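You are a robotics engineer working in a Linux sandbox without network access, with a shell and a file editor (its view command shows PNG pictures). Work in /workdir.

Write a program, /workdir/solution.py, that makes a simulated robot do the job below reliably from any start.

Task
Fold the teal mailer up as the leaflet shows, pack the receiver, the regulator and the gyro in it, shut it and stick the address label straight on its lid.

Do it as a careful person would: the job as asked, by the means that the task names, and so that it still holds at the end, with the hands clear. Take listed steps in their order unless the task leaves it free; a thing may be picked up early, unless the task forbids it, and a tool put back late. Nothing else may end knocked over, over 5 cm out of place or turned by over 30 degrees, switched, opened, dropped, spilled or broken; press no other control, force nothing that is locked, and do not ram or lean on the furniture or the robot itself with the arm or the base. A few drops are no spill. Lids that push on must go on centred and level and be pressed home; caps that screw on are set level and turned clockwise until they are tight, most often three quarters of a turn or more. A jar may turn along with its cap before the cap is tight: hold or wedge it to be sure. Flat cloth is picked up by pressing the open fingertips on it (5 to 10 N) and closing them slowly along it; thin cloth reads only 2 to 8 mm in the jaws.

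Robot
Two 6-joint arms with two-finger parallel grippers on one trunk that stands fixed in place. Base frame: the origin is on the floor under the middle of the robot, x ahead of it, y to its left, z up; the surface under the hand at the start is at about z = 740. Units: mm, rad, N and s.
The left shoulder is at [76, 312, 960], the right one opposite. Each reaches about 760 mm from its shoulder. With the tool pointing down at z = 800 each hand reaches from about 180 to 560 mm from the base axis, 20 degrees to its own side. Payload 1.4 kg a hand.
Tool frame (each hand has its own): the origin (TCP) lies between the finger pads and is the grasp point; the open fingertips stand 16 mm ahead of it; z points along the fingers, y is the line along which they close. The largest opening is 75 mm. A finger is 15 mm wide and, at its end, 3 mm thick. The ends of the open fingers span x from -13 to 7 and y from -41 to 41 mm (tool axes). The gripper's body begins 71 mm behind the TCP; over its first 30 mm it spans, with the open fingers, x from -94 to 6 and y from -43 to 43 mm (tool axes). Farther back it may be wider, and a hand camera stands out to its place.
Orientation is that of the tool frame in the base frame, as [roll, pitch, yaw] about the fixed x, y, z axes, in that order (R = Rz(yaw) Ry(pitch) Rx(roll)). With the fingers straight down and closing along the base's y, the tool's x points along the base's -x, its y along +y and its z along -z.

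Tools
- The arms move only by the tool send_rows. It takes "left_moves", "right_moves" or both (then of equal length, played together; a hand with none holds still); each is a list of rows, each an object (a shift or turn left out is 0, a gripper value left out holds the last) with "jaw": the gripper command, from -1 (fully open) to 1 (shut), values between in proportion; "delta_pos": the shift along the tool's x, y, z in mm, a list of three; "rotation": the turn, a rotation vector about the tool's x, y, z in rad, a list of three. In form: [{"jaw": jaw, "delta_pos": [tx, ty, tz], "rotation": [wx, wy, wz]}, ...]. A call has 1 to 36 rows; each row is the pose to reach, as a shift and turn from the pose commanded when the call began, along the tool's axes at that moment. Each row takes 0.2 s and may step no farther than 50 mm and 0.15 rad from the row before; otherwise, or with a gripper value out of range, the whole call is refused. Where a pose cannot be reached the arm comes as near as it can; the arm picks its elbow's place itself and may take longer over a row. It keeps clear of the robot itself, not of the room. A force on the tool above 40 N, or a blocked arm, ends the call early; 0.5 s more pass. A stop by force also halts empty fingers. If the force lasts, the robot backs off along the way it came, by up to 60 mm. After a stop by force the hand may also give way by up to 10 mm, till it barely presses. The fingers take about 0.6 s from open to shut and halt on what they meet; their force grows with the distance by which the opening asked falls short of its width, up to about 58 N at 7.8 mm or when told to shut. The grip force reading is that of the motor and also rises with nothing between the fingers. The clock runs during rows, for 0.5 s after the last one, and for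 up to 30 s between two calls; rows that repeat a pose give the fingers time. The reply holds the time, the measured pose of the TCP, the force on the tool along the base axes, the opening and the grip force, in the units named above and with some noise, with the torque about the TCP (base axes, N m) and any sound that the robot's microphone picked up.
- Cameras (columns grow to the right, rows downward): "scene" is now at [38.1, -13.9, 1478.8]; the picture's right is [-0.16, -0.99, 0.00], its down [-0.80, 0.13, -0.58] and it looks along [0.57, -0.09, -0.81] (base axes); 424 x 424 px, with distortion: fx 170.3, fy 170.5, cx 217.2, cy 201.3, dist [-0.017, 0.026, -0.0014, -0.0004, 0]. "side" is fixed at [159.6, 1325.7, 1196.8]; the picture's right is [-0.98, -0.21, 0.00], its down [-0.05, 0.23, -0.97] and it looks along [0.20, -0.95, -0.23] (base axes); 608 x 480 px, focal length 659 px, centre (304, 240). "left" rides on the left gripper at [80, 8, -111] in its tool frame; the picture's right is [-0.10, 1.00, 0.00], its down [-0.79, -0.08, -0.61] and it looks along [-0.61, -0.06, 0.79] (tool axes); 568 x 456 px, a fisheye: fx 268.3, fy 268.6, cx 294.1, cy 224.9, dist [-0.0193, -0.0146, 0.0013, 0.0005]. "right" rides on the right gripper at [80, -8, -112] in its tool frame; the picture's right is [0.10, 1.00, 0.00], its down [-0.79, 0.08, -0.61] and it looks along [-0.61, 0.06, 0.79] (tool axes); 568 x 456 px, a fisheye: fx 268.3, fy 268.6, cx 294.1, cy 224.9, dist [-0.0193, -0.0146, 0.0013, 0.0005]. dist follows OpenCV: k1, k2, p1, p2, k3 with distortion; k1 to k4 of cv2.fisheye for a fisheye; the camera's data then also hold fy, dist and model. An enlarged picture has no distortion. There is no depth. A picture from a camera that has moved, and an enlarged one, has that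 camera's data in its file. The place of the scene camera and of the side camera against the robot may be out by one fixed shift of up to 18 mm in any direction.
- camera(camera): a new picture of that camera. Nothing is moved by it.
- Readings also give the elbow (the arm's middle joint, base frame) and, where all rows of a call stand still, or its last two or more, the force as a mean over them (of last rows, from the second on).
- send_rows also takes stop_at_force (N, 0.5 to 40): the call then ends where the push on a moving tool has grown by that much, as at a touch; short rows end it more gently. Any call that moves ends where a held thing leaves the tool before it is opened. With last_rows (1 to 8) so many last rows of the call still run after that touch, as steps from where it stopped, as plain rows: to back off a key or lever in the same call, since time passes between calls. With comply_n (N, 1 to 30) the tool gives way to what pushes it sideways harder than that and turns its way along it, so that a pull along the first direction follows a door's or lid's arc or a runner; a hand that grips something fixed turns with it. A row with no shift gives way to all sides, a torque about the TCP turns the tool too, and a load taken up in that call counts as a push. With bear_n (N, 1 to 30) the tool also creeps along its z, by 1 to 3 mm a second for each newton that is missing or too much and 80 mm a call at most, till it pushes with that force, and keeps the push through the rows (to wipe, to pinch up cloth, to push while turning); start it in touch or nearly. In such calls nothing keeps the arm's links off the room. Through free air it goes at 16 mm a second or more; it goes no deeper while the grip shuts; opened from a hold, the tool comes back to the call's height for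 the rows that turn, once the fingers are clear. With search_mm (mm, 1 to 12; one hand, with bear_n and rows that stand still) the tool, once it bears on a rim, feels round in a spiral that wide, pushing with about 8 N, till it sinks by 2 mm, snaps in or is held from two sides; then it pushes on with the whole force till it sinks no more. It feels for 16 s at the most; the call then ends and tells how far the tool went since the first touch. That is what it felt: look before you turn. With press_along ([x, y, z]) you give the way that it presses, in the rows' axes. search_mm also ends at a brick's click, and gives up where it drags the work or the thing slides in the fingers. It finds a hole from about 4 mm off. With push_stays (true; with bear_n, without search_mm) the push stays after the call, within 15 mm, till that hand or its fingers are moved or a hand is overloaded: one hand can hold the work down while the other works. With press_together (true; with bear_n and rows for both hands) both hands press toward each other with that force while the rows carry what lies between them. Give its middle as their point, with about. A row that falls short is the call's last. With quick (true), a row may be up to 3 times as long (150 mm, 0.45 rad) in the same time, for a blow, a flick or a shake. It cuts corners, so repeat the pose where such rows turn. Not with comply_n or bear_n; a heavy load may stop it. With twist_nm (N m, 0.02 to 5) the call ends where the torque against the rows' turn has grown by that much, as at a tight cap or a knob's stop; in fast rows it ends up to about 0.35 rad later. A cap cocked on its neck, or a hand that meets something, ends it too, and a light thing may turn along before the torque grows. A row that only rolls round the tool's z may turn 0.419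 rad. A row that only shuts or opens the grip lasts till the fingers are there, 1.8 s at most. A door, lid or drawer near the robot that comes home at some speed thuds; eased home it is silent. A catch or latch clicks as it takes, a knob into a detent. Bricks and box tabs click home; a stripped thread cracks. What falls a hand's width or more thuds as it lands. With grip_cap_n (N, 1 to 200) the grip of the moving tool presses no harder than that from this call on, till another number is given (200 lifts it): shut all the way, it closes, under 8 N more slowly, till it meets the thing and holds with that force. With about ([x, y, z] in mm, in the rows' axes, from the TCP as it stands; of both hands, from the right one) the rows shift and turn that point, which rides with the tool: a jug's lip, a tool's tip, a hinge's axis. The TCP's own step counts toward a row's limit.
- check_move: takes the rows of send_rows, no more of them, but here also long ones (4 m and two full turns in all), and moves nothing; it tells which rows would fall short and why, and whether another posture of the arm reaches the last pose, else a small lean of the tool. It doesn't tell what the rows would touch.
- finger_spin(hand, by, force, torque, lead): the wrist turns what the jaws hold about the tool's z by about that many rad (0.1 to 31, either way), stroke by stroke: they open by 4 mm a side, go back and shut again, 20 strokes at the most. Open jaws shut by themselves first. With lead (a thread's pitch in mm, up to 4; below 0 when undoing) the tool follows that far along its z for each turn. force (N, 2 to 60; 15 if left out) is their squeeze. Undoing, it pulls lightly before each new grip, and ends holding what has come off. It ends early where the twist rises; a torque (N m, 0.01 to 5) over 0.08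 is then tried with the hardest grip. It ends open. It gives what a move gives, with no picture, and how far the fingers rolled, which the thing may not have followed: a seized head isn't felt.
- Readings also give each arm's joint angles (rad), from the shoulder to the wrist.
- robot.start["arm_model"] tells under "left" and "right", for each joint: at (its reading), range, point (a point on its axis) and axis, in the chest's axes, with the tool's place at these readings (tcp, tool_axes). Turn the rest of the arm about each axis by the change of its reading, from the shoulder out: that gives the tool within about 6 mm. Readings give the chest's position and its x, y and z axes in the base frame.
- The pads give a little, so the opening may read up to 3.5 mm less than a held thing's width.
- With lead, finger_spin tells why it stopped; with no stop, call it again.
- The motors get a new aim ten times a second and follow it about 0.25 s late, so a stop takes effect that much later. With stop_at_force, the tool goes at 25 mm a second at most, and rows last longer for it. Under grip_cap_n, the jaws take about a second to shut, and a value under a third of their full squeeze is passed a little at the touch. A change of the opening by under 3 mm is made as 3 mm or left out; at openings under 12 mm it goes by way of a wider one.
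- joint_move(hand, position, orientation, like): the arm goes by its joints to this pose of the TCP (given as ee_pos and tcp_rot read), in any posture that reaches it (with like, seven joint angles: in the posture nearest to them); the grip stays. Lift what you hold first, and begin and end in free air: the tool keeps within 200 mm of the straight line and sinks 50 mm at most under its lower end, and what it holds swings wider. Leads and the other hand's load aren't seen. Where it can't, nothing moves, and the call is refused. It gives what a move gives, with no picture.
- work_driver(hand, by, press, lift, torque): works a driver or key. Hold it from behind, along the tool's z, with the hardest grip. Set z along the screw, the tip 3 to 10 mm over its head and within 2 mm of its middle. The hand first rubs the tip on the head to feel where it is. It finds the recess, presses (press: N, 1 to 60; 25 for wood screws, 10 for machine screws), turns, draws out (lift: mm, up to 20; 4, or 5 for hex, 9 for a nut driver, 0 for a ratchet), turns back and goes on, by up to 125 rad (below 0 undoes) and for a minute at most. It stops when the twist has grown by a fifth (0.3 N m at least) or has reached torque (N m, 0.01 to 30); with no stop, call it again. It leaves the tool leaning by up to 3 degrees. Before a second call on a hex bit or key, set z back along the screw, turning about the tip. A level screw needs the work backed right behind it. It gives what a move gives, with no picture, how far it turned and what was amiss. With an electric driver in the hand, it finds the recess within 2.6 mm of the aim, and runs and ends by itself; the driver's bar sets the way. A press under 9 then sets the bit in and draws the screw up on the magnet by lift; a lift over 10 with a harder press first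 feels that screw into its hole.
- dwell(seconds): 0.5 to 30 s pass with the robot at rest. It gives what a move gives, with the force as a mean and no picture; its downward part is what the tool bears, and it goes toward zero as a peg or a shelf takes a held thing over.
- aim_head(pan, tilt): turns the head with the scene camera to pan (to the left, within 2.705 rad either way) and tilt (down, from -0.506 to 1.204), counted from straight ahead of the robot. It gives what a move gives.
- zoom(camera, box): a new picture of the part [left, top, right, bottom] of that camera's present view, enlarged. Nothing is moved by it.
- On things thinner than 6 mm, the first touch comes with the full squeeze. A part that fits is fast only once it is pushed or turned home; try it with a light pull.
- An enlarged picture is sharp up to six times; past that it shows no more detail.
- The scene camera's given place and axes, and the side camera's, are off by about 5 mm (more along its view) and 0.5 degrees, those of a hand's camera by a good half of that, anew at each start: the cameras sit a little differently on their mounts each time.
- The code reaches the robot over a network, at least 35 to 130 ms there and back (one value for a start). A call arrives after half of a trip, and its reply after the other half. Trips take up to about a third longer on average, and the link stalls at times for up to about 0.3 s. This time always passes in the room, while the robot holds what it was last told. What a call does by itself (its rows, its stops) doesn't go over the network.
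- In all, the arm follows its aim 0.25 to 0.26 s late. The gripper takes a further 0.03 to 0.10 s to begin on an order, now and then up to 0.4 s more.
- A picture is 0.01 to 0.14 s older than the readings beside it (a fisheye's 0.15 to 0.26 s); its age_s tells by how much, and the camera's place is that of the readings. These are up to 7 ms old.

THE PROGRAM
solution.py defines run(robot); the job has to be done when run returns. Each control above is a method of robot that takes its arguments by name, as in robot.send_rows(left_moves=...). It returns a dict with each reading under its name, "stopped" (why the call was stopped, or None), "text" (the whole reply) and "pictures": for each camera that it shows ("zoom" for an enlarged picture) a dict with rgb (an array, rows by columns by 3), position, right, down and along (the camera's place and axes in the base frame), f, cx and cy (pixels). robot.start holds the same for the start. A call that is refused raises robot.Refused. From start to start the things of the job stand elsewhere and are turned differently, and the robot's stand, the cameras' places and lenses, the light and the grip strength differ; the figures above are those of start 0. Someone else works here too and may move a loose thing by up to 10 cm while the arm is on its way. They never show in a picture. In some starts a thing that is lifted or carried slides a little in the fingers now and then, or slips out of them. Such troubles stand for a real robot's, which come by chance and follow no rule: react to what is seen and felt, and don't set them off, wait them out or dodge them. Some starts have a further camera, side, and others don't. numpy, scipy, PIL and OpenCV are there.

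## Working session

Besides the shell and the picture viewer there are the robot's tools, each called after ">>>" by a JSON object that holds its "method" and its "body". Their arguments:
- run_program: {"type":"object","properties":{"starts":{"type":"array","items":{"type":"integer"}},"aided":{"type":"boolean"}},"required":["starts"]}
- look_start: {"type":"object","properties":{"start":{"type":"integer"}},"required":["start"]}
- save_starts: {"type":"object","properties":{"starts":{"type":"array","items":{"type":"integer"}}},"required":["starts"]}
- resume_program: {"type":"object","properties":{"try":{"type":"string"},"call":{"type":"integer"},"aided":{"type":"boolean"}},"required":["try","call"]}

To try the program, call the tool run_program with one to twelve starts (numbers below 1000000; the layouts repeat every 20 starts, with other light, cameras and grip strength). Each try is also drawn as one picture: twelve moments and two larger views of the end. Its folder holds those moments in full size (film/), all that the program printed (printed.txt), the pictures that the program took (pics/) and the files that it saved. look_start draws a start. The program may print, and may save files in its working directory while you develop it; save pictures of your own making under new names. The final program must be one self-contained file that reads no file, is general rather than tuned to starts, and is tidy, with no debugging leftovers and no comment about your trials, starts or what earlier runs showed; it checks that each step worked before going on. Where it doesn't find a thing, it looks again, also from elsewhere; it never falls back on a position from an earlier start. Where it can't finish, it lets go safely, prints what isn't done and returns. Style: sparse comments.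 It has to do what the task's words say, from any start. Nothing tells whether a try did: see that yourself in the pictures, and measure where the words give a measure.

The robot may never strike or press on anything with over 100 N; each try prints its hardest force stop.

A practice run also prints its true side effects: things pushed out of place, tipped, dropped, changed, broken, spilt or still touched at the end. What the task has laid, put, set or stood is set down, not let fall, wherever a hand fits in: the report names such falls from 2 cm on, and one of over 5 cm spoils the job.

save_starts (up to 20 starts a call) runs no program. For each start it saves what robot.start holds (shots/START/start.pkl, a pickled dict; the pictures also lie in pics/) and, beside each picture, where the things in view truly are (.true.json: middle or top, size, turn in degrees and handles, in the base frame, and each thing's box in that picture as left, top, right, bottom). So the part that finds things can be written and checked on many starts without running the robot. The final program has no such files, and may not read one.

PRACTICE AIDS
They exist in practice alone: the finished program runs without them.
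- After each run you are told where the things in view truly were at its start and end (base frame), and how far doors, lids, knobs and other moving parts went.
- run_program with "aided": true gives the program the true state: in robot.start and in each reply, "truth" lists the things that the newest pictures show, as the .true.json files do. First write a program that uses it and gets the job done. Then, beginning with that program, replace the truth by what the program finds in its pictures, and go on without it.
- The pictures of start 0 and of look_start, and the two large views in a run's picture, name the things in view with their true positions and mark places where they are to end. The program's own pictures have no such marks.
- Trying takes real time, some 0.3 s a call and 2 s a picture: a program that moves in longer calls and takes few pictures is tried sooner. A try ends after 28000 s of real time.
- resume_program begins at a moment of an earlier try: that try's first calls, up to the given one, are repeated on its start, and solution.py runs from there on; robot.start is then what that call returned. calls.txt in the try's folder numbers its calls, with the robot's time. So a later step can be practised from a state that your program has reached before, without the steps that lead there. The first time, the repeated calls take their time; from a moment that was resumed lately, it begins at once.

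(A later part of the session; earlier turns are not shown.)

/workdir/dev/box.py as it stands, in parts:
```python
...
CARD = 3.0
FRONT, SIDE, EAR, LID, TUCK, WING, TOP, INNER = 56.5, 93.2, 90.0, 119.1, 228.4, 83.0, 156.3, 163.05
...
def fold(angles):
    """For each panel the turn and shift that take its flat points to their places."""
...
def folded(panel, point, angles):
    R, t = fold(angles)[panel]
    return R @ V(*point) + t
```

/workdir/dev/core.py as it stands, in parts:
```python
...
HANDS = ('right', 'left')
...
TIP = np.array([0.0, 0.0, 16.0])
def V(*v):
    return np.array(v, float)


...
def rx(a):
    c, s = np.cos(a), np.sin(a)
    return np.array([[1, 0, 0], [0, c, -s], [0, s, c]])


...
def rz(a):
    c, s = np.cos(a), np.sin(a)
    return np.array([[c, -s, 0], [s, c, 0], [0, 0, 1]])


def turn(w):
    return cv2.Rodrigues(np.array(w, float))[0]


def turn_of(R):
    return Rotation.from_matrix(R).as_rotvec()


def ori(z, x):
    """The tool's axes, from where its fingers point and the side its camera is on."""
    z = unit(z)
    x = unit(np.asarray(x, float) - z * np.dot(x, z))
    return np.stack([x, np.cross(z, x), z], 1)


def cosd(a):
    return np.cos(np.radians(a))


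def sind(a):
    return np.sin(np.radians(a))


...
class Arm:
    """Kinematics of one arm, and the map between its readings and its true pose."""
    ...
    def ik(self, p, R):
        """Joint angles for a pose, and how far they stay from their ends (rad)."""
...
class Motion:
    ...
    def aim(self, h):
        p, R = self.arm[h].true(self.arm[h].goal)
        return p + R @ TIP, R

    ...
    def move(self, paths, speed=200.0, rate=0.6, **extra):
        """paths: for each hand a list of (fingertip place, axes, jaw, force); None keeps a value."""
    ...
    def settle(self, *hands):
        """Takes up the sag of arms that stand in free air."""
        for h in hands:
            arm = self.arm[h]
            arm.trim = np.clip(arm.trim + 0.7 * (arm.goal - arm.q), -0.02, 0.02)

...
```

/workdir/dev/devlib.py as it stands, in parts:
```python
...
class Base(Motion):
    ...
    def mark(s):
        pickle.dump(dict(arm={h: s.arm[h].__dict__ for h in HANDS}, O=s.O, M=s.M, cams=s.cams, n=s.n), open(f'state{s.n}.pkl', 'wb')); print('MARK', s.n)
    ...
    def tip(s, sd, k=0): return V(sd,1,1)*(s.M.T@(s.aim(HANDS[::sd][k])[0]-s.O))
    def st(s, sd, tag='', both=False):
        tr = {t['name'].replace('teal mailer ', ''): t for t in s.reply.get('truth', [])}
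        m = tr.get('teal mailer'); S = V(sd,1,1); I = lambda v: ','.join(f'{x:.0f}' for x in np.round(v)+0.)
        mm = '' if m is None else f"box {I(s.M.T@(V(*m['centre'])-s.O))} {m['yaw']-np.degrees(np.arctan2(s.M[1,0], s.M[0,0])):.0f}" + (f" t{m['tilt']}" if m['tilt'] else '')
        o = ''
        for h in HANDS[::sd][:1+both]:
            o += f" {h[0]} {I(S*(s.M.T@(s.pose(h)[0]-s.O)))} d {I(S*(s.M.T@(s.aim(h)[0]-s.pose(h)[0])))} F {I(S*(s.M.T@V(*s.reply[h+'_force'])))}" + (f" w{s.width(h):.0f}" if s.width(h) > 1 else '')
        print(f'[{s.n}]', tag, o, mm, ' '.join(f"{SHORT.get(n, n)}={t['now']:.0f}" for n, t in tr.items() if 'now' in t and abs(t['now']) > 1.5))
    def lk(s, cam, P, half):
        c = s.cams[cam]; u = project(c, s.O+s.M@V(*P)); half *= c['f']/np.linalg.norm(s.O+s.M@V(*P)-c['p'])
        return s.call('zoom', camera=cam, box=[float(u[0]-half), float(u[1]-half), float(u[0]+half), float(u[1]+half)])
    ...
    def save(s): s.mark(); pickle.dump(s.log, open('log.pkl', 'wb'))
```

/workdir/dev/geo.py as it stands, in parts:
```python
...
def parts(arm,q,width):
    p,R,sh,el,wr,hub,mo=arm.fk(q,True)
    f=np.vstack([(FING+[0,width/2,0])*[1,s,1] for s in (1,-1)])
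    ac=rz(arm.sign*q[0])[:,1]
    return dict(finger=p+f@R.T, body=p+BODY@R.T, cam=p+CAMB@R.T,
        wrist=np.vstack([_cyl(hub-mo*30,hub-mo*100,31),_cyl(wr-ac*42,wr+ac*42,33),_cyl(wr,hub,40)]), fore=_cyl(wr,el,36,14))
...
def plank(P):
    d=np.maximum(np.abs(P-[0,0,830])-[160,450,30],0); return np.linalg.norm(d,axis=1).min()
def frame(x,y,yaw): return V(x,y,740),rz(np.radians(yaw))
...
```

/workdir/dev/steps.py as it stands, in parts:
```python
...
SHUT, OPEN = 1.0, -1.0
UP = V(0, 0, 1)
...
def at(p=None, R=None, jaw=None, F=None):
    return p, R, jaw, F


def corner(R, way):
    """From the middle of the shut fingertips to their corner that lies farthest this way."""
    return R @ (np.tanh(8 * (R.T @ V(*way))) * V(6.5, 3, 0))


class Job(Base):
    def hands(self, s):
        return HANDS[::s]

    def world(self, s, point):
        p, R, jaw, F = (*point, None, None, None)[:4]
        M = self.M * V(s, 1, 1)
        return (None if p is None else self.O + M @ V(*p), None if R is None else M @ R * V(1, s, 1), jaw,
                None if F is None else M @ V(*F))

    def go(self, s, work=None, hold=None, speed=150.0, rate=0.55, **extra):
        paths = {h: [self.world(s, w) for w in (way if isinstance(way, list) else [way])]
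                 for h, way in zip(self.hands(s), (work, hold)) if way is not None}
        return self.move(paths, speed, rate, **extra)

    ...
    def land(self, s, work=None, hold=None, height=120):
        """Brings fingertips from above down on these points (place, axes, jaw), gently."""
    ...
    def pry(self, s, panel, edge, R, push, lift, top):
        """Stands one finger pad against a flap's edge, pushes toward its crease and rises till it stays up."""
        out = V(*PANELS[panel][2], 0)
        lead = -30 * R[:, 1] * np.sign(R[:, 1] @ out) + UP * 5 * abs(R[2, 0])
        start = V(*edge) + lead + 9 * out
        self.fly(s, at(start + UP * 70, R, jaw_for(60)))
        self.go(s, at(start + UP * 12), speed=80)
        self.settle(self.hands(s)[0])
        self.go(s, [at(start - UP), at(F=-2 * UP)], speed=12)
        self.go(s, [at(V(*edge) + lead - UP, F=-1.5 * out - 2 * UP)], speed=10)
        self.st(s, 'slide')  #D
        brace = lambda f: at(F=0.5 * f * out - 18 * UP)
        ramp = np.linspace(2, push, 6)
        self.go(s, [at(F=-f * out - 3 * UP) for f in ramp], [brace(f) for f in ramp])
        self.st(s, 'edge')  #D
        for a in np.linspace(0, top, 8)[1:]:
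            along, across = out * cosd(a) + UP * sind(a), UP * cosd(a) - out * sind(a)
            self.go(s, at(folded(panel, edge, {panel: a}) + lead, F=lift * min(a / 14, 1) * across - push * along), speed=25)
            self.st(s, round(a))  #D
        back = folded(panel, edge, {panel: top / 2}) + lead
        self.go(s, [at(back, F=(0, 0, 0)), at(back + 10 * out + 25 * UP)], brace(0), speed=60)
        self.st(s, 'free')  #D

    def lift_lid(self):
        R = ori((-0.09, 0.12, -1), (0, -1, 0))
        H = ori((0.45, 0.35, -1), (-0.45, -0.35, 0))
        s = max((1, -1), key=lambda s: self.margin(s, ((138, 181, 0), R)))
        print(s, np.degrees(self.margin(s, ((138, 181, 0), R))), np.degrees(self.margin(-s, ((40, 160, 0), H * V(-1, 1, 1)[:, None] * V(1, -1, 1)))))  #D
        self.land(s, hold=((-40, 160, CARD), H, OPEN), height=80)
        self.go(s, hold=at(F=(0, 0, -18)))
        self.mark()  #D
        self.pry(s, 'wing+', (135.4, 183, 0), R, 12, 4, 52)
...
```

```bash
cd /workdir; python3 - <<'E'
s=open('dev/steps.py').read()
i=s.index('    def lift_lid(self):')
s=s[:i]+'''    def pinch_wing(self):
        R = ori((-0.09, 0.12, -1), (0, -1, 0))
        self.land(1, hold=((-40, 160, CARD), ori((0.45, 0.35, -1), (-0.45, -0.35, 0)), OPEN), height=80)
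        self.go(1, hold=at(F=(0, 0, -18)))
        self.pry(1, 'wing+', (135.4, 183, 0), R, 12, 4, 52)
        L = self.grip(0)[1]
        low = V(124, 184, 3) + 30 * L[:, 1] * np.sign(L[2, 1])
        self.go(1, [at(low + V(30, 0, 35), L), at(low + V(30, 0, 0))], speed=80)
        self.go(1, at(low), speed=40)
        self.go(1, [self.grip(0), at(jaw=SHUT)], grip_cap_n=20)
        self.st(1, 'pinch')  #D

    def grip(self, back, front=0, across=0, along=0):
        """The pose of the hand that pinches the wing, with the base tipped up about the front crease."""
        Q, t = fold({'back': back, 'wing+': 55})['wing+']
        B, c, a = rx(np.radians(front)), V(0, -FRONT, 0), back + front
        R = B @ Q @ rz(np.radians(a * 0.72 - 15)) @ ori((-1, 0, 0), (0, -1, 0))
        return at(c + B @ (Q @ V(112, 184, CARD / 2) + t - c), R, F=rx(np.radians(a)) @ V(0, along, across))

    def lift_lid(self):
        self.go(1, hold=[at(F=(0, 0, 0)), at((-40, 160, 25)), at((-55, 0, 25), ori((0.5, 0.1, -1), (-1, 0, 0)), SHUT), at((-55, 0, 12))])
        self.go(1, hold=[at((-55, 0, 3)), at(F=(0, 0, -16))], speed=15)
        self.go(1, [self.grip(a, 0, 3) for a in range(8, 89, 8)], speed=60)
        self.st(1, 88)  #D
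        self.go(1, [self.grip(a) for a in (75, 60, 44)], speed=80)
        self.go(1, hold=[at(F=(0, 0, 0)), at((-55, 0, 35))])
        self.st(1, 'rest')  #D

    def carry(self, O, M):
        O0, M0, spin, ways = self.O, self.M, turn_of(self.M.T @ M), {h: [] for h in HANDS}
        for t in np.linspace(0, 1, 5)[1:]:
            self.O, self.M = O0 + (O - O0) * t, M0 @ turn(spin * t)
            ways['right'].append(self.world(1, self.grip(44)))
            ways['left'].append(self.world(1, ((-55, -30 * t, 35), ori((0.5, 0.1, -1), (-1, 0, 0)))))
        self.move(ways, speed=60)
        self.st(1, 'carried')  #D

    def break_front(self):
        self.go(1, hold=[at((40, -73, 35), ori((0.45, 0.3, -1), (-1, 0, 0))), at((40, -73, 14))])
        self.go(1, hold=[at((40, -73, 3)), at(F=(0, 0, -18))], speed=15)
        self.go(1, self.grip(55, 0, 1, 1), speed=60)
        for f in range(10, 51, 10):
            self.go(1, self.grip(55, f, 1, 3.5), speed=60)
            self.st(1, f, True)  #D
        self.lk('scene', (0, 0, 60), 260)  #D
        self.go(1, [self.grip(48, f) for f in (35, 22)], speed=80)
        self.go(1, hold=[at(F=(0, 0, 0)), at((30, -90, 50)), at((-130, -70, 60))])
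        self.go(1, [self.grip(46, f) for f in (10, 0)], speed=80)
        self.st(1, 'down')  #D

    def behind(self, panel, edge, R, angles, reach):
        """Where the shut fingertips are when they reach in behind a panel, over this point of its edge."""
        Q, t = fold(angles)[panel]
        n, d = Q[:, 2], R[:, 2]
        return Q @ V(*edge) + t + reach * (d - max(d @ n, 0) * n) - corner(R, n)

    def hold_chain(self):
        R = ori((0.55, 0, -1), (-1, 0, 0))
        self.go(1, hold=at((-190, 0, 60), R, OPEN))
        self.go(1, hold=at((-190, 0, 16)))
        self.settle('left')
        self.go(1, hold=[at((-190, 0, 4)), at(F=(0, 0, -18))], speed=15)

    def crease_back(self):
        self.go(1, [self.grip(a, 0, np.interp(a, (45, 85), (0, 3))) for a in range(52, 109, 8)], speed=60)
        self.st(1, 108)  #D
        self.go(1, [self.grip(a) for a in (90, 75, 58)], speed=80)
        self.go(1, [at(jaw=OPEN)] * 2)
        self.go(1, at(self.tip(1) - 55 * self.grip(58)[1][:, 2]))
        self.st(1, 'free')  #D
        self.mark()  #D
        def push(a, force, clear=0):
            keys = (50, 90, 120, 150, 175)
            d = blend(a, keys, [(-1, 0.45, -0.6), (-1, 0.1, -0.8), (-1, 0, -1), (-1, -0.1, -1.5), (-1, -0.2, -2.5)])
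            R = ori(d, (0, -1, 0)) @ rz(np.interp(a, (110, 170), (0, -1.1)))
            return at(self.behind('tuck', (77, 242, 0), R, {'back': a}, 24) + V(clear, 0, 0), R, SHUT, force * V(0, -sind(a), cosd(a)))
        self.go(1, [push(60, 0, 95), push(47, 0, 60), push(47, 0)], speed=100)
        for a in (75, 100, 125, 150, 172):
            self.go(1, [push(b, np.interp(b, (55, 100), (0, 2.7))) for b in (a - 16, a - 8, a)], speed=80)
            self.st(1, a)  #D
        self.lk('scene', (0, 0, 30), 260)  #D
        self.go(1, [push(a, 0) for a in range(160, 79, -16)] + [push(80, 0, 70)], speed=120)
        self.st(1, 'free')  #D

'''
s=s.replace('''class Job(Base):''','''def blend(x, keys, values):
    return V(*[np.interp(x, keys, column) for column in np.transpose(values)])


class Job(Base):''').replace("""            self.st(s, round(a))  #D
        back""","""        self.st(s, round(a))  #D
        back""")
open('dev/steps.py','w').write(s)
E
cat > dev/e.py <<'E'
def run(robot):
    b = Job(robot)
    b.lk('scene', (60,140,0), 100)
    b.pinch_wing(); b.mark()
    b.lk('scene', (60,-40,0), 100)
    b.lift_lid(); b.mark()
    b.carry(V(380,0,740), rz(-np.pi/2)); b.mark()
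    b.lk('scene', (0,0,0), 250)
    b.break_front(); b.mark()
    b.hold_chain(); b.mark()
    b.crease_back()
    b.lk('scene', (0,0,0), 250)
    b.save()
E
./mk dev/e.py
```

```text
(no output)
```

>>> {"method": "run_program", "body": {"starts": [18], "aided": true}}

```text
start 18: the program ran to its end; ended at 110 s after 57 calls; force stops 0; side effects: ml box left inner is still touched; picture: runs/032_start18/film.png
truly, at the start (base frame, mm): teal mailer middle [311.0, -14.0, 741.0], turned -72.0 degrees; receiver middle [422.0, 374.0, 752.0], turned -10.0 degrees; teal mailer inside top [315.0, -13.0, 743.0], turned -72.0 degrees; regulator middle [412.0, 300.0, 753.0], turned -3.0 degrees; gyro middle [432.0, 449.0, 752.0], turned -1.0 degrees; address label middle [358.0, -368.0, 815.0], turned -70.0 degrees; teal mailer front wall middle [227.0, -40.0, 741.0], turned to 0.0 degrees (shut 90.0, open 0.0); sunscreen middle [265.0, 585.0, 781.0], turned -100.0 degrees; teal mailer right front ear middle [263.0, -150.0, 741.0], turned to -0.0 degrees (shut 90.0, open 0.0); teal mailer right outer wall middle [349.0, -133.0, 741.0], turned to -0.0 degrees (shut 90.0, open 0.0); teal mailer right wall top middle [359.0, -166.0, 741.0], turned to 0.0 degrees (shut 90.0, open 0.0); teal mailer back wall middle [395.0, 13.0, 741.0], turned to -0.0 degrees (shut 90.0, open 0.0); teal mailer left front ear middle [194.0, 69.0, 741.0], turned to -0.0 degrees (shut 90.0, open 0.0); teal mailer right back ear middle [428.0, -97.0, 741.0], turned to 0.0 degrees (shut 90.0, open 0.0); teal mailer left outer wall middle [273.0, 105.0, 741.0], turned to -0.0 degrees (shut 90.0, open 0.0); teal mailer right inner wall middle [370.0, -199.0, 741.0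], turned to 0.0 degrees (shut 90.0, open 0.0)
truly, at the end (base frame, mm): teal mailer middle [376.0, 11.0, 742.0], turned -116.0 degrees; receiver middle [423.0, 379.0, 752.0], turned -10.0 degrees; teal mailer inside top [380.0, 9.0, 743.0], turned -116.0 degrees; regulator middle [414.0, 304.0, 753.0], turned -3.0 degrees; gyro middle [432.0, 453.0, 752.0], turned -1.0 degrees; address label middle [358.0, -368.0, 815.0], turned -70.0 degrees; teal mailer left front ear middle [350.0, 150.0, 754.0], turned to -0.0 degrees (shut 90.0, open 0.0); teal mailer left wall top middle [445.0, 155.0, 742.0], turned to -0.8 degrees (shut 90.0, open 0.0); teal mailer left inner wall middle [460.0, 185.0, 742.0], turned to 0.7 degrees (shut 90.0, open 0.0); teal mailer right lid wing middle [426.0, -127.0, 848.0], turned to 30.1 degrees (shut 90.0, open 0.0); teal mailer left outer wall middle [430.0, 123.0, 742.0], turned to 0.1 degrees (shut 90.0, open 0.0); teal mailer tuck flap middle [523.0, -60.0, 903.0], turned to -45.7 degrees (shut 90.0, open 0.0); teal mailer lid middle [479.0, -39.0, 843.0], turned to 11.5 degrees (shut 90.0, open 0.0); teal mailer left back ear middle [492.0, 82.0, 766.0], turned to 1.0 degrees (shut 90.0, open 0.0); teal mailer front wall middle [300.0, 47.0, 755.0], turned to 25.4 degrees (shut 90.0, open 0.0); teal mailer right back ear middle [393.0, -125.0, 766.0], turned to -1.3 degrees (shut 90.0, open 0.0)
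truly, parts that move: teal mailer front wall turns from 90 (shut) to 0 (open) degrees: 0 at the start, 0 to 60.4 on the way, 25.4 at the end; teal mailer right front ear turns from 90 (shut) to 0 (open) degrees: -0 at the start, -0 to 0.1 on the way, 0.1 at the end; teal mailer right outer wall turns from 90 (shut) to 0 (open) degrees: -0 at the start, -0 to 2.1 on the way, 0.5 at the end; teal mailer right wall top turns from 90 (shut) to 0 (open) degrees: 0 at the start, 0 to 0 on the way, 0 at the end; teal mailer back wall turns from 90 (shut) to 0 (open) degrees: -0 at the start, -0.1 to 82.1 on the way, 41.9 at the end; teal mailer left front ear turns from 90 (shut) to 0 (open) degrees: -0 at the start, -1.8 to 2.8 on the way, -0 at the end; teal mailer right back ear turns from 90 (shut) to 0 (open) degrees: 0 at the start, -1.3 to 0.1 on the way, -1.3 at the end; teal mailer left outer wall turns from 90 (shut) to 0 (open) degrees: -0 at the start, -1.6 to 5.4 on the way, 0.1 at the end
[9] slide  r 105,183,3 d 0,0,-1 F 1,4,3 w60 box 0,0,2 0 
[10] edge  r 97,183,4 d 8,0,-1 F 10,3,3 w61 box 0,0,2 0 
[17] 52  r 86,184,37 d 1,-1,8 F 9,3,5 w61 box 0,0,2 0 Rw=40
[18] free  r 113,183,49 d -2,0,3 F 0,1,-1 w60 box 0,0,2 0 Rw=17
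[21] pinch  r 99,183,28 d 0,1,-2 F 1,2,0 w3 box 0,0,2 0 Rw=54
MARK 21
[25] 88  r 103,32,124 d -3,5,5 F 1,4,-2 w3 box 1,-3,4 -2 t2 Rw=54 Lo=2 B=82
[27] rest  r 104,123,102 d -4,9,6 F 0,-3,0 w3 box -4,4,2 -3 Rw=54 B=40 L=4
MARK 27
[28] carried  r 100,128,104 d 0,4,3 F 0,-1,0 w3 box -12,12,2 -4 Rw=52 L=3 B=43
MARK 28
[33] 10  r 96,91,152 d 4,-4,-5 F 1,0,-3 w3 l 36,-79,0 d 4,6,3 F 0,-2,22 box -13,10,18 -4 t17 Rw=52 F=17 B=43
[34] 20  r 95,62,176 d 4,-3,-7 F 0,1,-2 w3 l 36,-79,0 d 4,6,3 F 0,-1,22 box -13,6,29 -4 t29 Rw=52 F=28 B=42
[35] 30  r 94,29,194 d 6,-1,-7 F -1,3,-2 w3 l 36,-79,0 d 4,6,3 F -1,-2,22 box -13,0,38 -4 t39 Rw=52 F=39 B=40
[36] 40  r 93,-5,205 d 7,-1,-6 F 0,2,-3 w3 l 36,-79,0 d 4,6,3 F -1,0,21 box -14,-8,45 -4 t50 Rw=51 F=50 L=-2 B=39
[37] 50  r 92,-42,210 d 8,1,-6 F 1,2,-3 w3 l 36,-79,0 d 4,6,3 F 0,-1,21 box -14,-16,51 -4 t61 Rw=51 F=60 L=-2 B=38
[41] down  r 103,124,109 d -3,4,1 F 1,-4,0 w3 box -22,35,4 -9 t2 Rw=49 F=24 L=7 B=48 Ro=2
MARK 41
MARK 44
[45] 108  r 89,-5,119 d 10,0,-4 F -2,4,-1 w3 box -22,12,5 -19 t2 Rw=36 Lo=2 L=4
[48] free  r 127,84,166 d 0,-1,-1 F 0,1,0 w74 box -22,29,2 -14 Rw=30 F=24
MARK 48
[50] 75  r 59,126,175 d 2,-9,-10 F 0,0,-1 w14 box -23,10,15 -20 t7 Lfe=3 Rw=30 T=-27 Lo=5 L=-3 Lbe=-3 F=24
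[51] 100  r 53,48,179 d 5,-13,-8 F -2,4,-1 w14 box -22,2,6 -23 t3 Rw=30 T=-50 Lo=3 L=-2 Lbe=-3 F=24
[52] 125  r 39,-19,165 d 18,-16,-20 F -4,4,3 w11 box -22,-2,2 -24 Lfe=-2 Rw=30 T=-62
[53] 150  r 16,-78,130 d 43,-14,-36 F -7,1,8 w4 box -22,-2,2 -24 Lfe=-2 Rw=30 T=-74 L=6 Lw=-34
[54] 172  r 18,-103,50 d 43,-21,-18 F -5,1,4 w3 box -14,13,2 -19 Rw=30 T=-100 Lw=-14 F=24 L=39
[56]  ! stopped in row 19 (right hand): the held thing left the tool; the commanded pose is now the measured one
[56] free  r 129,100,164 d 0,0,0 F 0,0,1 box -11,-4,2 -26 Rw=30 T=-46 L=12 F=25
MARK 57
```

```bash
cd /workdir; ./mont 32 2 560 '029_*' >/dev/null 2>&1; ls runs/032*/pics/*.png | tr '\n' ' '; ./mont 32 2 560 29-70
```

```text
runs/032_start18/pics/000_left.png runs/032_start18/pics/000_right.png runs/032_start18/pics/000_scene.png runs/032_start18/pics/000_side.png runs/032_start18/pics/001_zoom.png runs/032_start18/pics/028_zoom.png runs/032_start18/pics/037_zoom.png runs/032_start18/pics/048_zoom.png runs/032_start18/pics/071_zoom.png runs/032_start18/pics/074_zoom.png (1120, 560) 2
```

View /workdir/pics/a.png

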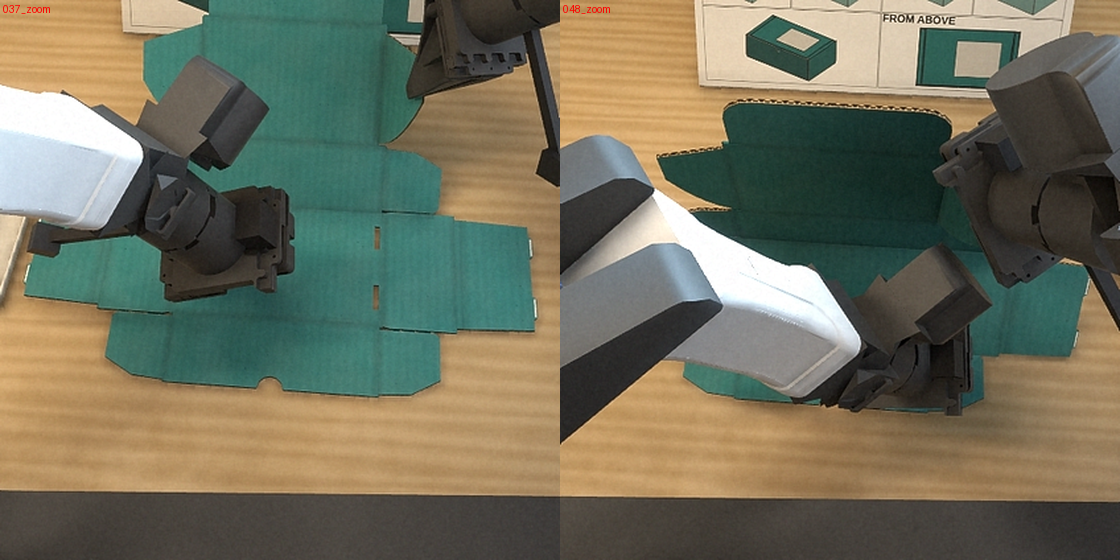

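```bash
cd /workdir/dev; cat > t11.py <<'E'
from geo import *
A=Arm('right')
def grip(a,w,k,x=112):
    Q = fold({'back': a, 'wing+': w})['wing+'][0] @ rz(np.radians(k))@ori((-1,0,0),(0,-1,0))
    return folded('wing+', (x, 184, 1.5), {'back': a, 'wing+': w}),Q
def mg(L,p,R):
    O,M=frame(*L); q,m=A.ik(O+M@p-M@R@TIP,M@R); P=np.vstack(list(parts(A,q,3).values()))
    return np.degrees(m),np.minimum(q-A.LOW,A.HIGH-q).argmin()+1,plank(P),P[:,2].min()-740
LS=[(375,-90,-90),(375,80,-90),(400,80,-90),(400,-60,-90)]
for a in (90,110,130,150,170):
  print('a',a)
  for w in (55,30,0,-30,-55):
    o=f' w{w:3d}'
    for k in (0,20,40,55):
        r=[mg(L,*grip(a,w,k)) for L in LS]; b=min(r)
        o+=f' | k{k} m{b[0]:4.0f} j{b[1]} p{min(x[2] for x in r):3.0f} z{min(x[3] for x in r):3.0f}'
    print(o)
E
python3 t11.py
```

```text
a 90
 w 55 | k0 m -33 j4 p 23 z 29 | k20 m  12 j3 p 94 z 77 | k40 m  31 j3 p 95 z124 | k55 m  47 j3 p124 z125
 w 30 | k0 m -13 j4 p 66 z 29 | k20 m  28 j5 p142 z 77 | k40 m  45 j3 p155 z124 | k55 m  56 j3 p173 z125
 w  0 | k0 m -62 j6 p165 z 29 | k20 m   3 j6 p230 z 77 | k40 m  25 j6 p235 z124 | k55 m  34 j6 p238 z125
 w-30 | k0 m-124 j4 p175 z 31 | k20 m -63 j4 p201 z 74 | k40 m -15 j4 p225 z124 | k55 m  -1 j6 p235 z125
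 w-55 | k0 m-210 j4 p169 z 36 | k20 m-158 j4 p187 z 68 | k40 m-100 j4 p199 z109 | k55 m -62 j4 p203 z114
a 110
 w 55 | k0 m -89 j4 p  0 z-26 | k20 m -53 j4 p 10 z 19 | k40 m   2 j3 p 51 z 67 | k55 m  15 j3 p 44 z107
 w 30 | k0 m -77 j4 p  1 z -9 | k20 m   0 j4 p 50 z 36 | k40 m  14 j3 p109 z 86 | k55 m  23 j3 p101 z111
 w  0 | k0 m -42 j6 p106 z 21 | k20 m  -6 j6 p155 z 66 | k40 m  24 j6 p172 z115 | k55 m  35 j6 p172 z116
 w-30 | k0 m -60 j6 p216 z 48 | k20 m -38 j6 p215 z 97 | k40 m -13 j6 p196 z121 | k55 m   2 j6 p180 z122
 w-55 | k0 m-111 j4 p183 z 62 | k20 m -46 j6 p201 z116 | k40 m -31 j6 p216 z125 | k55 m -20 j6 p190 z127
a 130
 w 55 | k0 m-106 j4 p  0 z-78 | k20 m-100 j4 p  0 z-48 | k40 m -85 j4 p  0 z -4 | k55 m -22 j4 p 19 z 30
 w 30 | k0 m-115 j4 p  0 z-45 | k20 m -73 j4 p  0 z -9 | k40 m -32 j4 p 20 z 31 | k55 m  -5 j3 p 51 z 64
 w  0 | k0 m -22 j6 p 48 z 11 | k20 m -19 j6 p 66 z 48 | k40 m  13 j3 p 89 z 89 | k55 m   9 j3 p 89 z 93
 w-30 | k0 m -57 j6 p153 z 61 | k20 m -42 j6 p131 z102 | k40 m -12 j6 p109 z104 | k55 m   4 j6 p 95 z105
 w-55 | k0 m -61 j6 p198 z 95 | k20 m -45 j6 p165 z109 | k40 m -27 j6 p130 z111 | k55 m -15 j6 p106 z113
a 150
 w 55 | k0 m-110 j4 p 11 z-159 | k20 m-105 j4 p  0 z-110 | k40 m-155 j2 p  0 z-81 | k55 m -93 j4 p  0 z-51
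 w 30 | k0 m-112 j4 p  0 z-111 | k20 m-107 j4 p  0 z-58 | k40 m -95 j4 p  0 z-28 | k55 m -91 j4 p  0 z -5
 w  0 | k0 m -39 j4 p  8 z-13 | k20 m -41 j6 p  0 z 24 | k40 m -23 j4 p  0 z 50 | k55 m -52 j4 p  0 z 57
 w-30 | k0 m -54 j6 p 87 z 67 | k20 m -46 j6 p 60 z 72 | k40 m -12 j6 p 35 z 74 | k55 m  -3 j3 p 26 z 74
 w-55 | k0 m -61 j6 p119 z 80 | k20 m -43 j6 p 83 z 82 | k40 m -23 j6 p 54 z 83 | k55 m -10 j6 p 34 z 82
a 170
 w 55 | k0 m-106 j4 p 22 z-245 | k20 m-102 j4 p  0 z-199 | k40 m -98 j4 p  0 z-151 | k55 m -97 j4 p  0 z-134
 w 30 | k0 m -81 j4 p 53 z-180 | k20 m-116 j4 p  8 z-149 | k40 m-148 j2 p  0 z-91 | k55 m-150 j2 p  0 z-77
 w  0 | k0 m -49 j4 p  2 z-69 | k20 m -56 j4 p  0 z-40 | k40 m -78 j4 p  0 z-11 | k55 m-155 j2 p  0 z -8
 w-30 | k0 m -51 j6 p 56 z 33 | k20 m -52 j6 p 11 z 34 | k40 m -39 j4 p  0 z 21 | k55 m -75 j4 p  0 z  5
 w-55 | k0 m -60 j6 p 64 z 43 | k20 m -41 j6 p 33 z 44 | k40 m -20 j6 p  6 z 42 | k55 m -34 j4 p  0 z 16
```

```bash
cd /workdir; python3 - <<'E'
s=open('dev/steps.py').read()
i=s.index('    def grip(self'); j=s.index('    def behind(')
s=s[:i]+'''    def grip(self, back, front=0, across=0, along=0):
        """The pose of the hand that pinches the wing, with the base tipped up about the front crease."""
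        B, c, a = rx(np.radians(front)), V(0, -FRONT, 0), back + front
        Q, t = fold({'back': back, 'wing+': np.interp(a, (80, 110), (55, 30))})['wing+']
        R = B @ Q @ rz(np.radians(min(a * 0.75 - 15, 54))) @ ori((-1, 0, 0), (0, -1, 0))
        return at(c + B @ (Q @ V(121, 184, CARD / 2) + t - c) + 10 * R[:, 2], R, F=rx(np.radians(a)) @ V(0, along, across))

    def press(self, s, p, R, jaw, force, via=()):
        """Brings the holding hand down on a point and has it press there."""
        p = V(*p) - corner(R, -UP)
        self.go(s, hold=[at(F=(0, 0, 0)), *via, at(p + UP * 28, R, jaw), at(p + UP * 11)])
        self.go(s, hold=[at(p - UP), at(F=-force * UP)], speed=15)

    def lift_lid(self, rest, top, lean):
        self.press(1, (-55, 0, CARD), ori((lean, 0.1, -1), (-1, 0, 0)), SHUT, 16, [at(self.tip(1, 1) * V(1, 1, 0) + UP * 28)])
        self.go(1, [self.grip(a, 0, np.interp(a - rest, (0, rest * 0.8 + 1), (0, 3))) for a in np.linspace(rest, top, 10)[1:]], speed=60)
        self.st(1, top)  #D
        self.go(1, [self.grip(a) for a in np.linspace(top, top / 2 - 2, 4)[1:]], speed=80)
        self.go(1, hold=[at(F=(0, 0, 0)), at((-55, 0, 30))])
        self.st(1, 'rest')  #D

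    def carry(self, O, M):
        O0, M0, spin, ways = self.O, self.M, turn_of(self.M.T @ M), {h: [] for h in HANDS}
        for t in np.linspace(0, 1, 5)[1:]:
            self.O, self.M = O0 + (O - O0) * t, M0 @ turn(spin * t)
            ways['right'].append(self.world(1, self.grip(42)))
            ways['left'].append(self.world(1, ((-55, 0, 30), ori((0.6, 0.1, -1), (-1, 0, 0)))))
        self.move(ways, speed=60)
        self.st(1, 'carried')  #D

    def break_front(self):
        self.press(1, (40, -75, CARD), ori((0.45, 0.3, -1), (-1, 0, 0)), SHUT, 17)
        for f in (20, 35, 52):
            self.go(1, [self.grip(55, g, 0.5, 2.5) for g in (f - 10, f)], speed=60)
            self.st(1, f)  #D
        self.go(1, [self.grip(60, 35, 1), self.grip(58, 22)], speed=80)
        self.st(1, 'back')  #D
        self.go(1, [at(jaw=OPEN)] * 2)
        self.go(1, at(self.tip(1) - 55 * self.grip(58, 22)[1][:, 2]))
        self.go(1, hold=[at(F=(0, 0, 0)), at((40, -75, 15)), at((30, -85, 70))], speed=60)
        self.st(1, 'free')  #D

'''+s[j:]
i=s.index('    def hold_chain(self'); j=s.index("        def push(a, force")
s=s[:i]+'''    def crease_back(self):
        self.press(1, (-190, 0, CARD), ori((0.55, 0, -1), (-1, 0, 0)), OPEN, 18, [at((-150, -60, 80))])
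'''+s[j:]
s=s.replace("[push(60, 0, 95), push(47, 0, 60), push(47, 0)]","[push(65, 0, 95), push(45, 0, 60), push(45, 0)]")
open('dev/steps.py','w').write(s)
E
cat > dev/e.py <<'E'
def run(robot):
    b = Job(robot)
    b.lk('scene', (60,140,0), 100)
    b.pinch_wing(); b.mark()
    b.lk('scene', (60,-40,0), 100)
    b.lift_lid(0, 88, .5)
    b.carry(V(380,-20,740), rz(-np.pi/2)); b.mark()
    b.frame(); b.lift_lid(42, 108, .75); b.frame(); b.mark()
    b.break_front(); b.frame(); b.mark()
    b.crease_back()
    b.lk('scene', (0,0,0), 250)
    b.save()
E
./mk dev/e.py
```

```text
(no output)
```

>>> {"method": "run_program", "body": {"starts": [18], "aided": true}}

```text
start 18: the program ran to its end; ended at 110 s after 53 calls; force stops 1, the hardest at 40 N; side effects: ml box left inner is still touched; picture: runs/033_start18/film.png
truly, at the start (base frame, mm): teal mailer middle [311.0, -14.0, 741.0], turned -72.0 degrees; receiver middle [422.0, 374.0, 752.0], turned -10.0 degrees; teal mailer inside top [315.0, -13.0, 743.0], turned -72.0 degrees; regulator middle [412.0, 300.0, 753.0], turned -3.0 degrees; gyro middle [432.0, 449.0, 752.0], turned -1.0 degrees; address label middle [358.0, -368.0, 815.0], turned -70.0 degrees; teal mailer front wall middle [227.0, -40.0, 741.0], turned to 0.0 degrees (shut 90.0, open 0.0); sunscreen middle [265.0, 585.0, 781.0], turned -100.0 degrees; teal mailer right front ear middle [263.0, -150.0, 741.0], turned to -0.0 degrees (shut 90.0, open 0.0); teal mailer right outer wall middle [349.0, -133.0, 741.0], turned to -0.0 degrees (shut 90.0, open 0.0); teal mailer right wall top middle [359.0, -166.0, 741.0], turned to 0.0 degrees (shut 90.0, open 0.0); teal mailer back wall middle [395.0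, 13.0, 741.0], turned to -0.0 degrees (shut 90.0, open 0.0); teal mailer left front ear middle [194.0, 69.0, 741.0], turned to -0.0 degrees (shut 90.0, open 0.0); teal mailer right back ear middle [428.0, -97.0, 741.0], turned to 0.0 degrees (shut 90.0, open 0.0); teal mailer left outer wall middle [273.0, 105.0, 741.0], turned to -0.0 degrees (shut 90.0, open 0.0); teal mailer right inner wall middle [370.0, -199.0, 741.0], turned to 0.0 degrees (shut 90.0, open 0.0)
truly, at the end (base frame, mm): teal mailer middle [383.0, 26.0, 742.0], turned -105.0 degrees; receiver middle [423.0, 379.0, 752.0], turned -10.0 degrees; teal mailer inside top [387.0, 25.0, 743.0], turned -105.0 degrees; regulator middle [413.0, 305.0, 753.0], turned -3.0 degrees; gyro middle [432.0, 454.0, 752.0], turned -1.0 degrees; address label middle [358.0, -368.0, 815.0], turned -70.0 degrees; teal mailer left inner wall middle [434.0, 214.0, 741.0], turned to 0.5 degrees (shut 90.0, open 0.0); teal mailer left wall top middle [425.0, 180.0, 742.0], turned to -0.6 degrees (shut 90.0, open 0.0); teal mailer left outer wall middle [416.0, 147.0, 742.0], turned to 0.0 degrees (shut 90.0, open 0.0); teal mailer right lid wing middle [493.0, -110.0, 822.0], turned to 29.0 degrees (shut 90.0, open 0.0); teal mailer left front ear middle [331.0, 159.0, 751.0], turned to 1.2 degrees (shut 90.0, open 0.0); teal mailer left back ear middle [493.0, 116.0, 758.0], turned to -1.3 degrees (shut 90.0, open 0.0); teal mailer right back ear middle [432.0, -106.0, 758.0], turned to 0.1 degrees (shut 90.0, open 0.0); spares tray middle [423.0, 380.0, 746.0], turned -7.0 degrees; teal mailer lid middle [527.0, -13.0, 814.0], turned to 10.0 degrees (shut 90.0, open 0.0); teal mailer tuck flap middle [591.0, -30.0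, 861.0], turned to -22.3 degrees (shut 90.0, open 0.0)
truly, parts that move: teal mailer front wall turns from 90 (shut) to 0 (open) degrees: 0 at the start, 0 to 51.3 on the way, 16.5 at the end; teal mailer right front ear turns from 90 (shut) to 0 (open) degrees: -0 at the start, -0 to 0.2 on the way, 0.2 at the end; teal mailer right outer wall turns from 90 (shut) to 0 (open) degrees: -0 at the start, -0 to 2.5 on the way, 0.4 at the end; teal mailer right wall top turns from 90 (shut) to 0 (open) degrees: 0 at the start, -0.4 to 0 on the way, -0.4 at the end; teal mailer back wall turns from 90 (shut) to 0 (open) degrees: -0 at the start, -0 to 81.8 on the way, 33.3 at the end; teal mailer left front ear turns from 90 (shut) to 0 (open) degrees: -0 at the start, -0 to 2.2 on the way, 1.2 at the end; teal mailer right back ear turns from 90 (shut) to 0 (open) degrees: 0 at the start, 0 to 0.1 on the way, 0.1 at the end; teal mailer left outer wall turns from 90 (shut) to 0 (open) degrees: -0 at the start, -0 to 4.5 on the way, 0 at the end
[9] slide  r 103,183,3 d 2,0,-1 F 2,-2,1 w60 box 0,0,2 0 
[10] edge  r 97,183,4 d 8,0,-1 F 10,-2,2 w61 box 0,0,2 0 
[17] 52  r 72,183,51 d 15,0,-5 F 7,0,9 w61 box 0,0,2 0 Rw=61
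[18] free  r 112,184,53 d -1,-1,-2 F -1,1,-1 w60 box 0,0,2 0 Rw=29
[21] pinch  r 99,190,29 d 0,-3,-5 F 0,1,0 w3 box 0,0,2 0 Rw=55
MARK 21
[25] 88  r 107,36,124 d -3,1,-2 F 1,2,0 w3 box 0,0,1 0 Rw=50 B=82 L=4
[27] rest  r 101,131,105 d -2,3,-2 F 0,-2,0 w3 box -4,1,1 -1 Rw=54 B=38 L=5
[28] carried  r 96,127,104 d 3,7,-2 F 0,0,1 w3 box -15,-2,1 -3 Rw=52 B=38 L=4
MARK 28
[31]  ! the left forearm leant on something, up to 7 N | stopped in row 19 (left hand): the force on the tool passed its limit at 40 N (the readings are from after the stop); the commanded pose is now the measured one
[31] 108  r 120,13,116 d 0,0,0 F 1,0,0 w3 box -5,-4,3 -12 t1 Rw=28 B=72
[33] rest  r 97,106,108 d 3,8,5 F 1,-2,1 w3 box -28,13,2 -9 Rw=47 B=40 L=19
MARK 33
[36] 20  r 102,61,164 d -1,-4,0 F 0,2,-2 w3 box 0,-3,21 0 t20 Rw=56 F=20 L=8 B=46
[37] 35  r 108,15,185 d -3,-3,0 F 1,2,-1 w3 box 0,-9,33 0 t34 Rw=48 F=34 L=8 B=48
[38] 52  r 116,-38,199 d -6,-2,0 F 0,1,0 w3 box -1,-21,46 0 t52 Rw=34 F=51 Ro=2 L=8 B=49
[39] back  r 106,40,159 d -5,4,8 F 2,-2,-1 w3 box -1,-2,20 0 t20 Rw=54 F=20 Ro=2 L=14 B=53
[42] free  r 120,17,211 d 3,2,0 F 2,0,0 w75 box 0,1,1 0 F=16 B=31 Rw=29
MARK 42
[46] 75  r 60,134,173 d 1,-17,-8 F 3,3,1 w2 box -3,-11,14 -3 t6 Rw=29 Lo=4 T=-53 Lfe=2 L=8
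[47]  ! stopped in row 2 (right hand): the held thing left the tool; the commanded pose is now the measured one
[47] 100  r 54,86,160 d 0,0,0 F 1,0,0 box -2,-11,2 -3 Rw=29 L=10 T=-22 B=33
[48] 125  r 65,-51,138 d -7,16,7 F -2,1,1 box -2,-11,2 -3 F=16
[49] 150  r 71,-103,83 d -12,12,11 F 0,-1,1 box -2,-11,2 -3 F=16
[50] 172  r 69,-128,26 d -8,4,5 F 1,0,1 box -2,-11,2 -3 F=16
[52] free  r 130,99,167 d 0,1,1 F -1,2,0 box -2,-11,2 -3 Rw=29 L=10 T=-22
MARK 53
```

```bash
cd /workdir; python3 - <<'E'
s=open('dev/steps.py').read()
i=s.index('    def lift_lid(self'); j=s.index('    def behind(')
s=s[:i]+'''    def lift_lid(self, rest, top):
        self.go(1, [self.grip(a, 0, np.interp(a - rest, (0, rest * 0.8 + 1), (0, 3))) for a in np.linspace(rest, top, 10)[1:]], speed=60)
        self.st(1, top)  #D
        self.go(1, [self.grip(a) for a in np.linspace(top, top / 2 - 2, 4)[1:]], speed=80)

    def carry(self, O, M):
        O0, M0, spin, ways = self.O, self.M, turn_of(self.M.T @ M), {h: [] for h in HANDS}
        held = self.tip(1, 1), self.M.T @ self.aim('left')[1]
        for t in np.linspace(0, 1, 5)[1:]:
            self.O, self.M = O0 + (O - O0) * t, M0 @ turn(spin * t)
            ways['right'].append(self.world(1, self.grip(42)))
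            ways['left'].append(self.world(1, held))
        self.move(ways, speed=60)
        self.st(1, 'carried')  #D

    def break_front(self):
        self.press(1, (40, -75, CARD), ori((0.45, 0.3, -1), (-1, 0, 0)), SHUT, 17)
        self.go(1, [self.grip(52, f, 0.5, 2.5) for f in range(10, 61, 10)], speed=60)
        self.st(1, 'top')  #D
        self.go(1, [self.grip(50, 40), self.grip(46, 25)], speed=80)
        self.go(1, hold=[at(F=(0, 0, 0)), at((40, -78, 20)), at((20, -85, 70)), at((-150, -70, 90))])
        self.go(1, [self.grip(42, f) for f in (12, 0)], speed=60)
        self.st(1, 'down')  #D

'''+s[j:]
s=s.replace("OPEN, 18, [at((-150, -60, 80))])\n","""OPEN, 18)
        self.lift_lid(42, 110)
        self.go(1, [at(jaw=OPEN)] * 2)
        self.go(1, [at(self.tip(1) - 55 * self.grip(53)[1][:, 2])] + [at(jaw=SHUT)] * 3, grip_cap_n=200)
        self.st(1, 'free')  #D
        self.mark()  #D
""")
s=s.replace("[push(65, 0, 95), push(45, 0, 60), push(45, 0)]","[push(65, 0, 95), push(43, 0, 60), push(43, 0)]")
open('dev/steps.py','w').write(s)
E
cat > dev/e.py <<'E'
def run(robot):
    b = Job(robot)
    b.lk('scene', (60,-40,0), 100)
    b.frame(); b.break_front(); b.frame(); b.mark()
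    b.crease_back()
    b.lk('scene', (0,0,0), 250)
    b.save()
E
./mk dev/e.py 33 28
```

```text
(no output)
```

>>> {"method": "resume_program", "body": {"try": "033_start18", "call": 28, "aided": true}}

```text
start 18: the program ran to its end; ended at 108 s after 22 calls; force stops 0; side effects: ml box left inner is still touched; picture: runs/034_start18/film.png
truly, at the start (base frame, mm): teal mailer middle [311.0, -14.0, 741.0], turned -72.0 degrees; receiver middle [422.0, 374.0, 752.0], turned -10.0 degrees; teal mailer inside top [315.0, -13.0, 743.0], turned -72.0 degrees; regulator middle [412.0, 300.0, 753.0], turned -3.0 degrees; gyro middle [432.0, 449.0, 752.0], turned -1.0 degrees; address label middle [358.0, -368.0, 815.0], turned -70.0 degrees; teal mailer front wall middle [227.0, -40.0, 741.0], turned to 0.0 degrees (shut 90.0, open 0.0); sunscreen middle [265.0, 585.0, 781.0], turned -100.0 degrees; teal mailer right front ear middle [263.0, -150.0, 741.0], turned to -0.0 degrees (shut 90.0, open 0.0); teal mailer right outer wall middle [349.0, -133.0, 741.0], turned to -0.0 degrees (shut 90.0, open 0.0); teal mailer right wall top middle [359.0, -166.0, 741.0], turned to 0.0 degrees (shut 90.0, open 0.0); teal mailer back wall middle [395.0, 13.0, 741.0], turned to -0.0 degrees (shut 90.0, open 0.0); teal mailer left front ear middle [194.0, 69.0, 741.0], turned to -0.0 degrees (shut 90.0, open 0.0); teal mailer right back ear middle [428.0, -97.0, 741.0], turned to 0.0 degrees (shut 90.0, open 0.0); teal mailer left outer wall middle [273.0, 105.0, 741.0], turned to -0.0 degrees (shut 90.0, open 0.0); teal mailer right inner wall middle [370.0, -199.0, 741.0], turned to 0.0 degrees (shut 90.0, open 0.0)
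truly, at the end (base frame, mm): teal mailer middle [416.0, 22.0, 742.0], turned -104.0 degrees; receiver middle [423.0, 379.0, 752.0], turned -10.0 degrees; teal mailer inside top [420.0, 21.0, 743.0], turned -104.0 degrees; regulator middle [414.0, 304.0, 753.0], turned -3.0 degrees; gyro middle [432.0, 453.0, 752.0], turned -1.0 degrees; address label middle [358.0, -368.0, 815.0], turned -70.0 degrees; teal mailer left inner wall middle [464.0, 210.0, 741.0], turned to 0.5 degrees (shut 90.0, open 0.0); teal mailer left wall top middle [456.0, 177.0, 741.0], turned to -0.5 degrees (shut 90.0, open 0.0); teal mailer left outer wall middle [447.0, 143.0, 742.0], turned to -0.0 degrees (shut 90.0, open 0.0); teal mailer right lid wing middle [444.0, -91.0, 856.0], turned to 26.7 degrees (shut 90.0, open 0.0); teal mailer left back ear middle [507.0, 117.0, 771.0], turned to -1.2 degrees (shut 90.0, open 0.0); teal mailer left front ear middle [363.0, 154.0, 753.0], turned to 0.6 degrees (shut 90.0, open 0.0); teal mailer left lid wing middle [505.0, 108.0, 858.0], turned to -0.7 degrees (shut 90.0, open 0.0); teal mailer tuck flap middle [469.0, 9.0, 939.0], turned to 1.1 degrees (shut 90.0, open 0.0); teal mailer right back ear middle [450.0, -105.0, 771.0], turned to -1.2 degrees (shut 90.0, open 0.0); teal mailer lid middle [479.0, 6.0, 857.0], turned to 20.7 degrees (shut 90.0, open 0.0)
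truly, parts that move: teal mailer front wall turns from 90 (shut) to 0 (open) degrees: 0 at the start, 0 to 60 on the way, 21.9 at the end; teal mailer right front ear turns from 90 (shut) to 0 (open) degrees: -0 at the start, -0.9 to -0 on the way, -0.9 at the end; teal mailer right outer wall turns from 90 (shut) to 0 (open) degrees: -0 at the start, -0 to 2.5 on the way, 0.6 at the end; teal mailer right wall top turns from 90 (shut) to 0 (open) degrees: 0 at the start, 0 to 0 on the way, -0 at the end; teal mailer back wall turns from 90 (shut) to 0 (open) degrees: -0 at the start, -0 to 81.8 on the way, 42.7 at the end; teal mailer left front ear turns from 90 (shut) to 0 (open) degrees: -0 at the start, -0 to 0.6 on the way, 0.6 at the end; teal mailer right back ear turns from 90 (shut) to 0 (open) degrees: 0 at the start, -1.2 to 0.1 on the way, -1.2 at the end; teal mailer left outer wall turns from 90 (shut) to 0 (open) degrees: -0 at the start, -0 to 2.2 on the way, -0 at the end
[32] top  r 118,-63,204 d -7,2,-1 F 0,1,-1 w3 box -1,-28,51 0 t60 Rw=32 F=60 Ro=2 L=2 B=49
[35] down  r 100,133,109 d -1,1,-7 F 1,-2,2 w3 box -29,37,1 -11 Rw=47 L=8 F=22 B=43 Lo=2
MARK 35
[38] 110  r 117,0,109 d -6,1,-1 F 2,1,3 w3 box 0,0,1 0 Rw=32 L=9
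[41] free  r 128,92,160 d 0,1,-3 F -1,1,0 box 0,0,2 0 Rw=29
MARK 41
[43] 75  r 60,117,170 d 0,-1,-5 F 0,4,0 box 0,0,4 0 t1 Rw=29 L=3
[44] 100  r 58,26,170 d 0,9,1 F -1,3,-1 box 0,0,2 0 Rw=29 L=7
[45] 125  r 61,-44,143 d -3,9,2 F -1,3,1 box 0,0,2 0 Rw=29 L=7
[46] 150  r 62,-94,92 d -2,2,2 F 1,1,1 box 0,0,2 0 Rw=29 Lbe=-3 L=19
[47] 172  r 61,-121,31 d 1,-4,0 F 1,0,2 box 0,0,2 0 Rw=27 F=22 Lbe=-7 L=46
[49] free  r 131,100,171 d 0,0,-2 F -1,-1,-1 box 0,0,2 0 Rw=27 L=21
MARK 50
```

```bash
cd /workdir; grep -E " (B|F|L|R?L?[fb]e|[RL]w|[RL]o|[RL]i)=(1[2-8][0-9])" runs/*/printed.txt | cut -c1-190 | tail -24; python3 - <<'E'
import pickle
L=pickle.load(open('runs/034_start18/log.pkl','rb'))
for n,k,r in L[-9:]:
    print([ (t['name'][12:],t['centre'][2],t.get('now')) for t in r.get('truth',[]) if 'ear' in t['name'] or 'back' in t['name']])
E
```

```text
runs/016_start12/printed.txt:[34] 170  r[ 53 -83  10] d[-3  1  0] F[ 1 -2  2] box[0 0 2] 0 t0 Rfe=167
[('left back ear', 761.0, -1.5), ('left front ear', 753.0, 0.6), ('right back ear', 763.0, 0.1)]
[('left back ear', 769.0, -1.5), ('left front ear', 752.0, 0.6), ('right back ear', 775.0, 0.1)]
[('left back ear', 771.0, -1.5), ('left front ear', 753.0, 0.6), ('right back ear', 771.0, 0.1)]
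[('left back ear', 767.0, -1.4), ('left front ear', 753.0, 0.6), ('right front ear', 753.0, 0.0)]
[('left back ear', 763.0, -3.1), ('right front ear', 753.0, 0.0), ('left front ear', 753.0, 0.6)]
[('right front ear', 752.0, -0.9), ('left back ear', 763.0, -6.7)]
[('right front ear', 752.0, -0.9), ('left back ear', 763.0, -6.7)]
[('left back ear', 771.0, -1.2), ('left front ear', 753.0, 0.6), ('right back ear', 771.0, -1.2)]
[('left back ear', 771.0, -1.2), ('left front ear', 753.0, 0.6), ('right back ear', 771.0, -1.2)]
```

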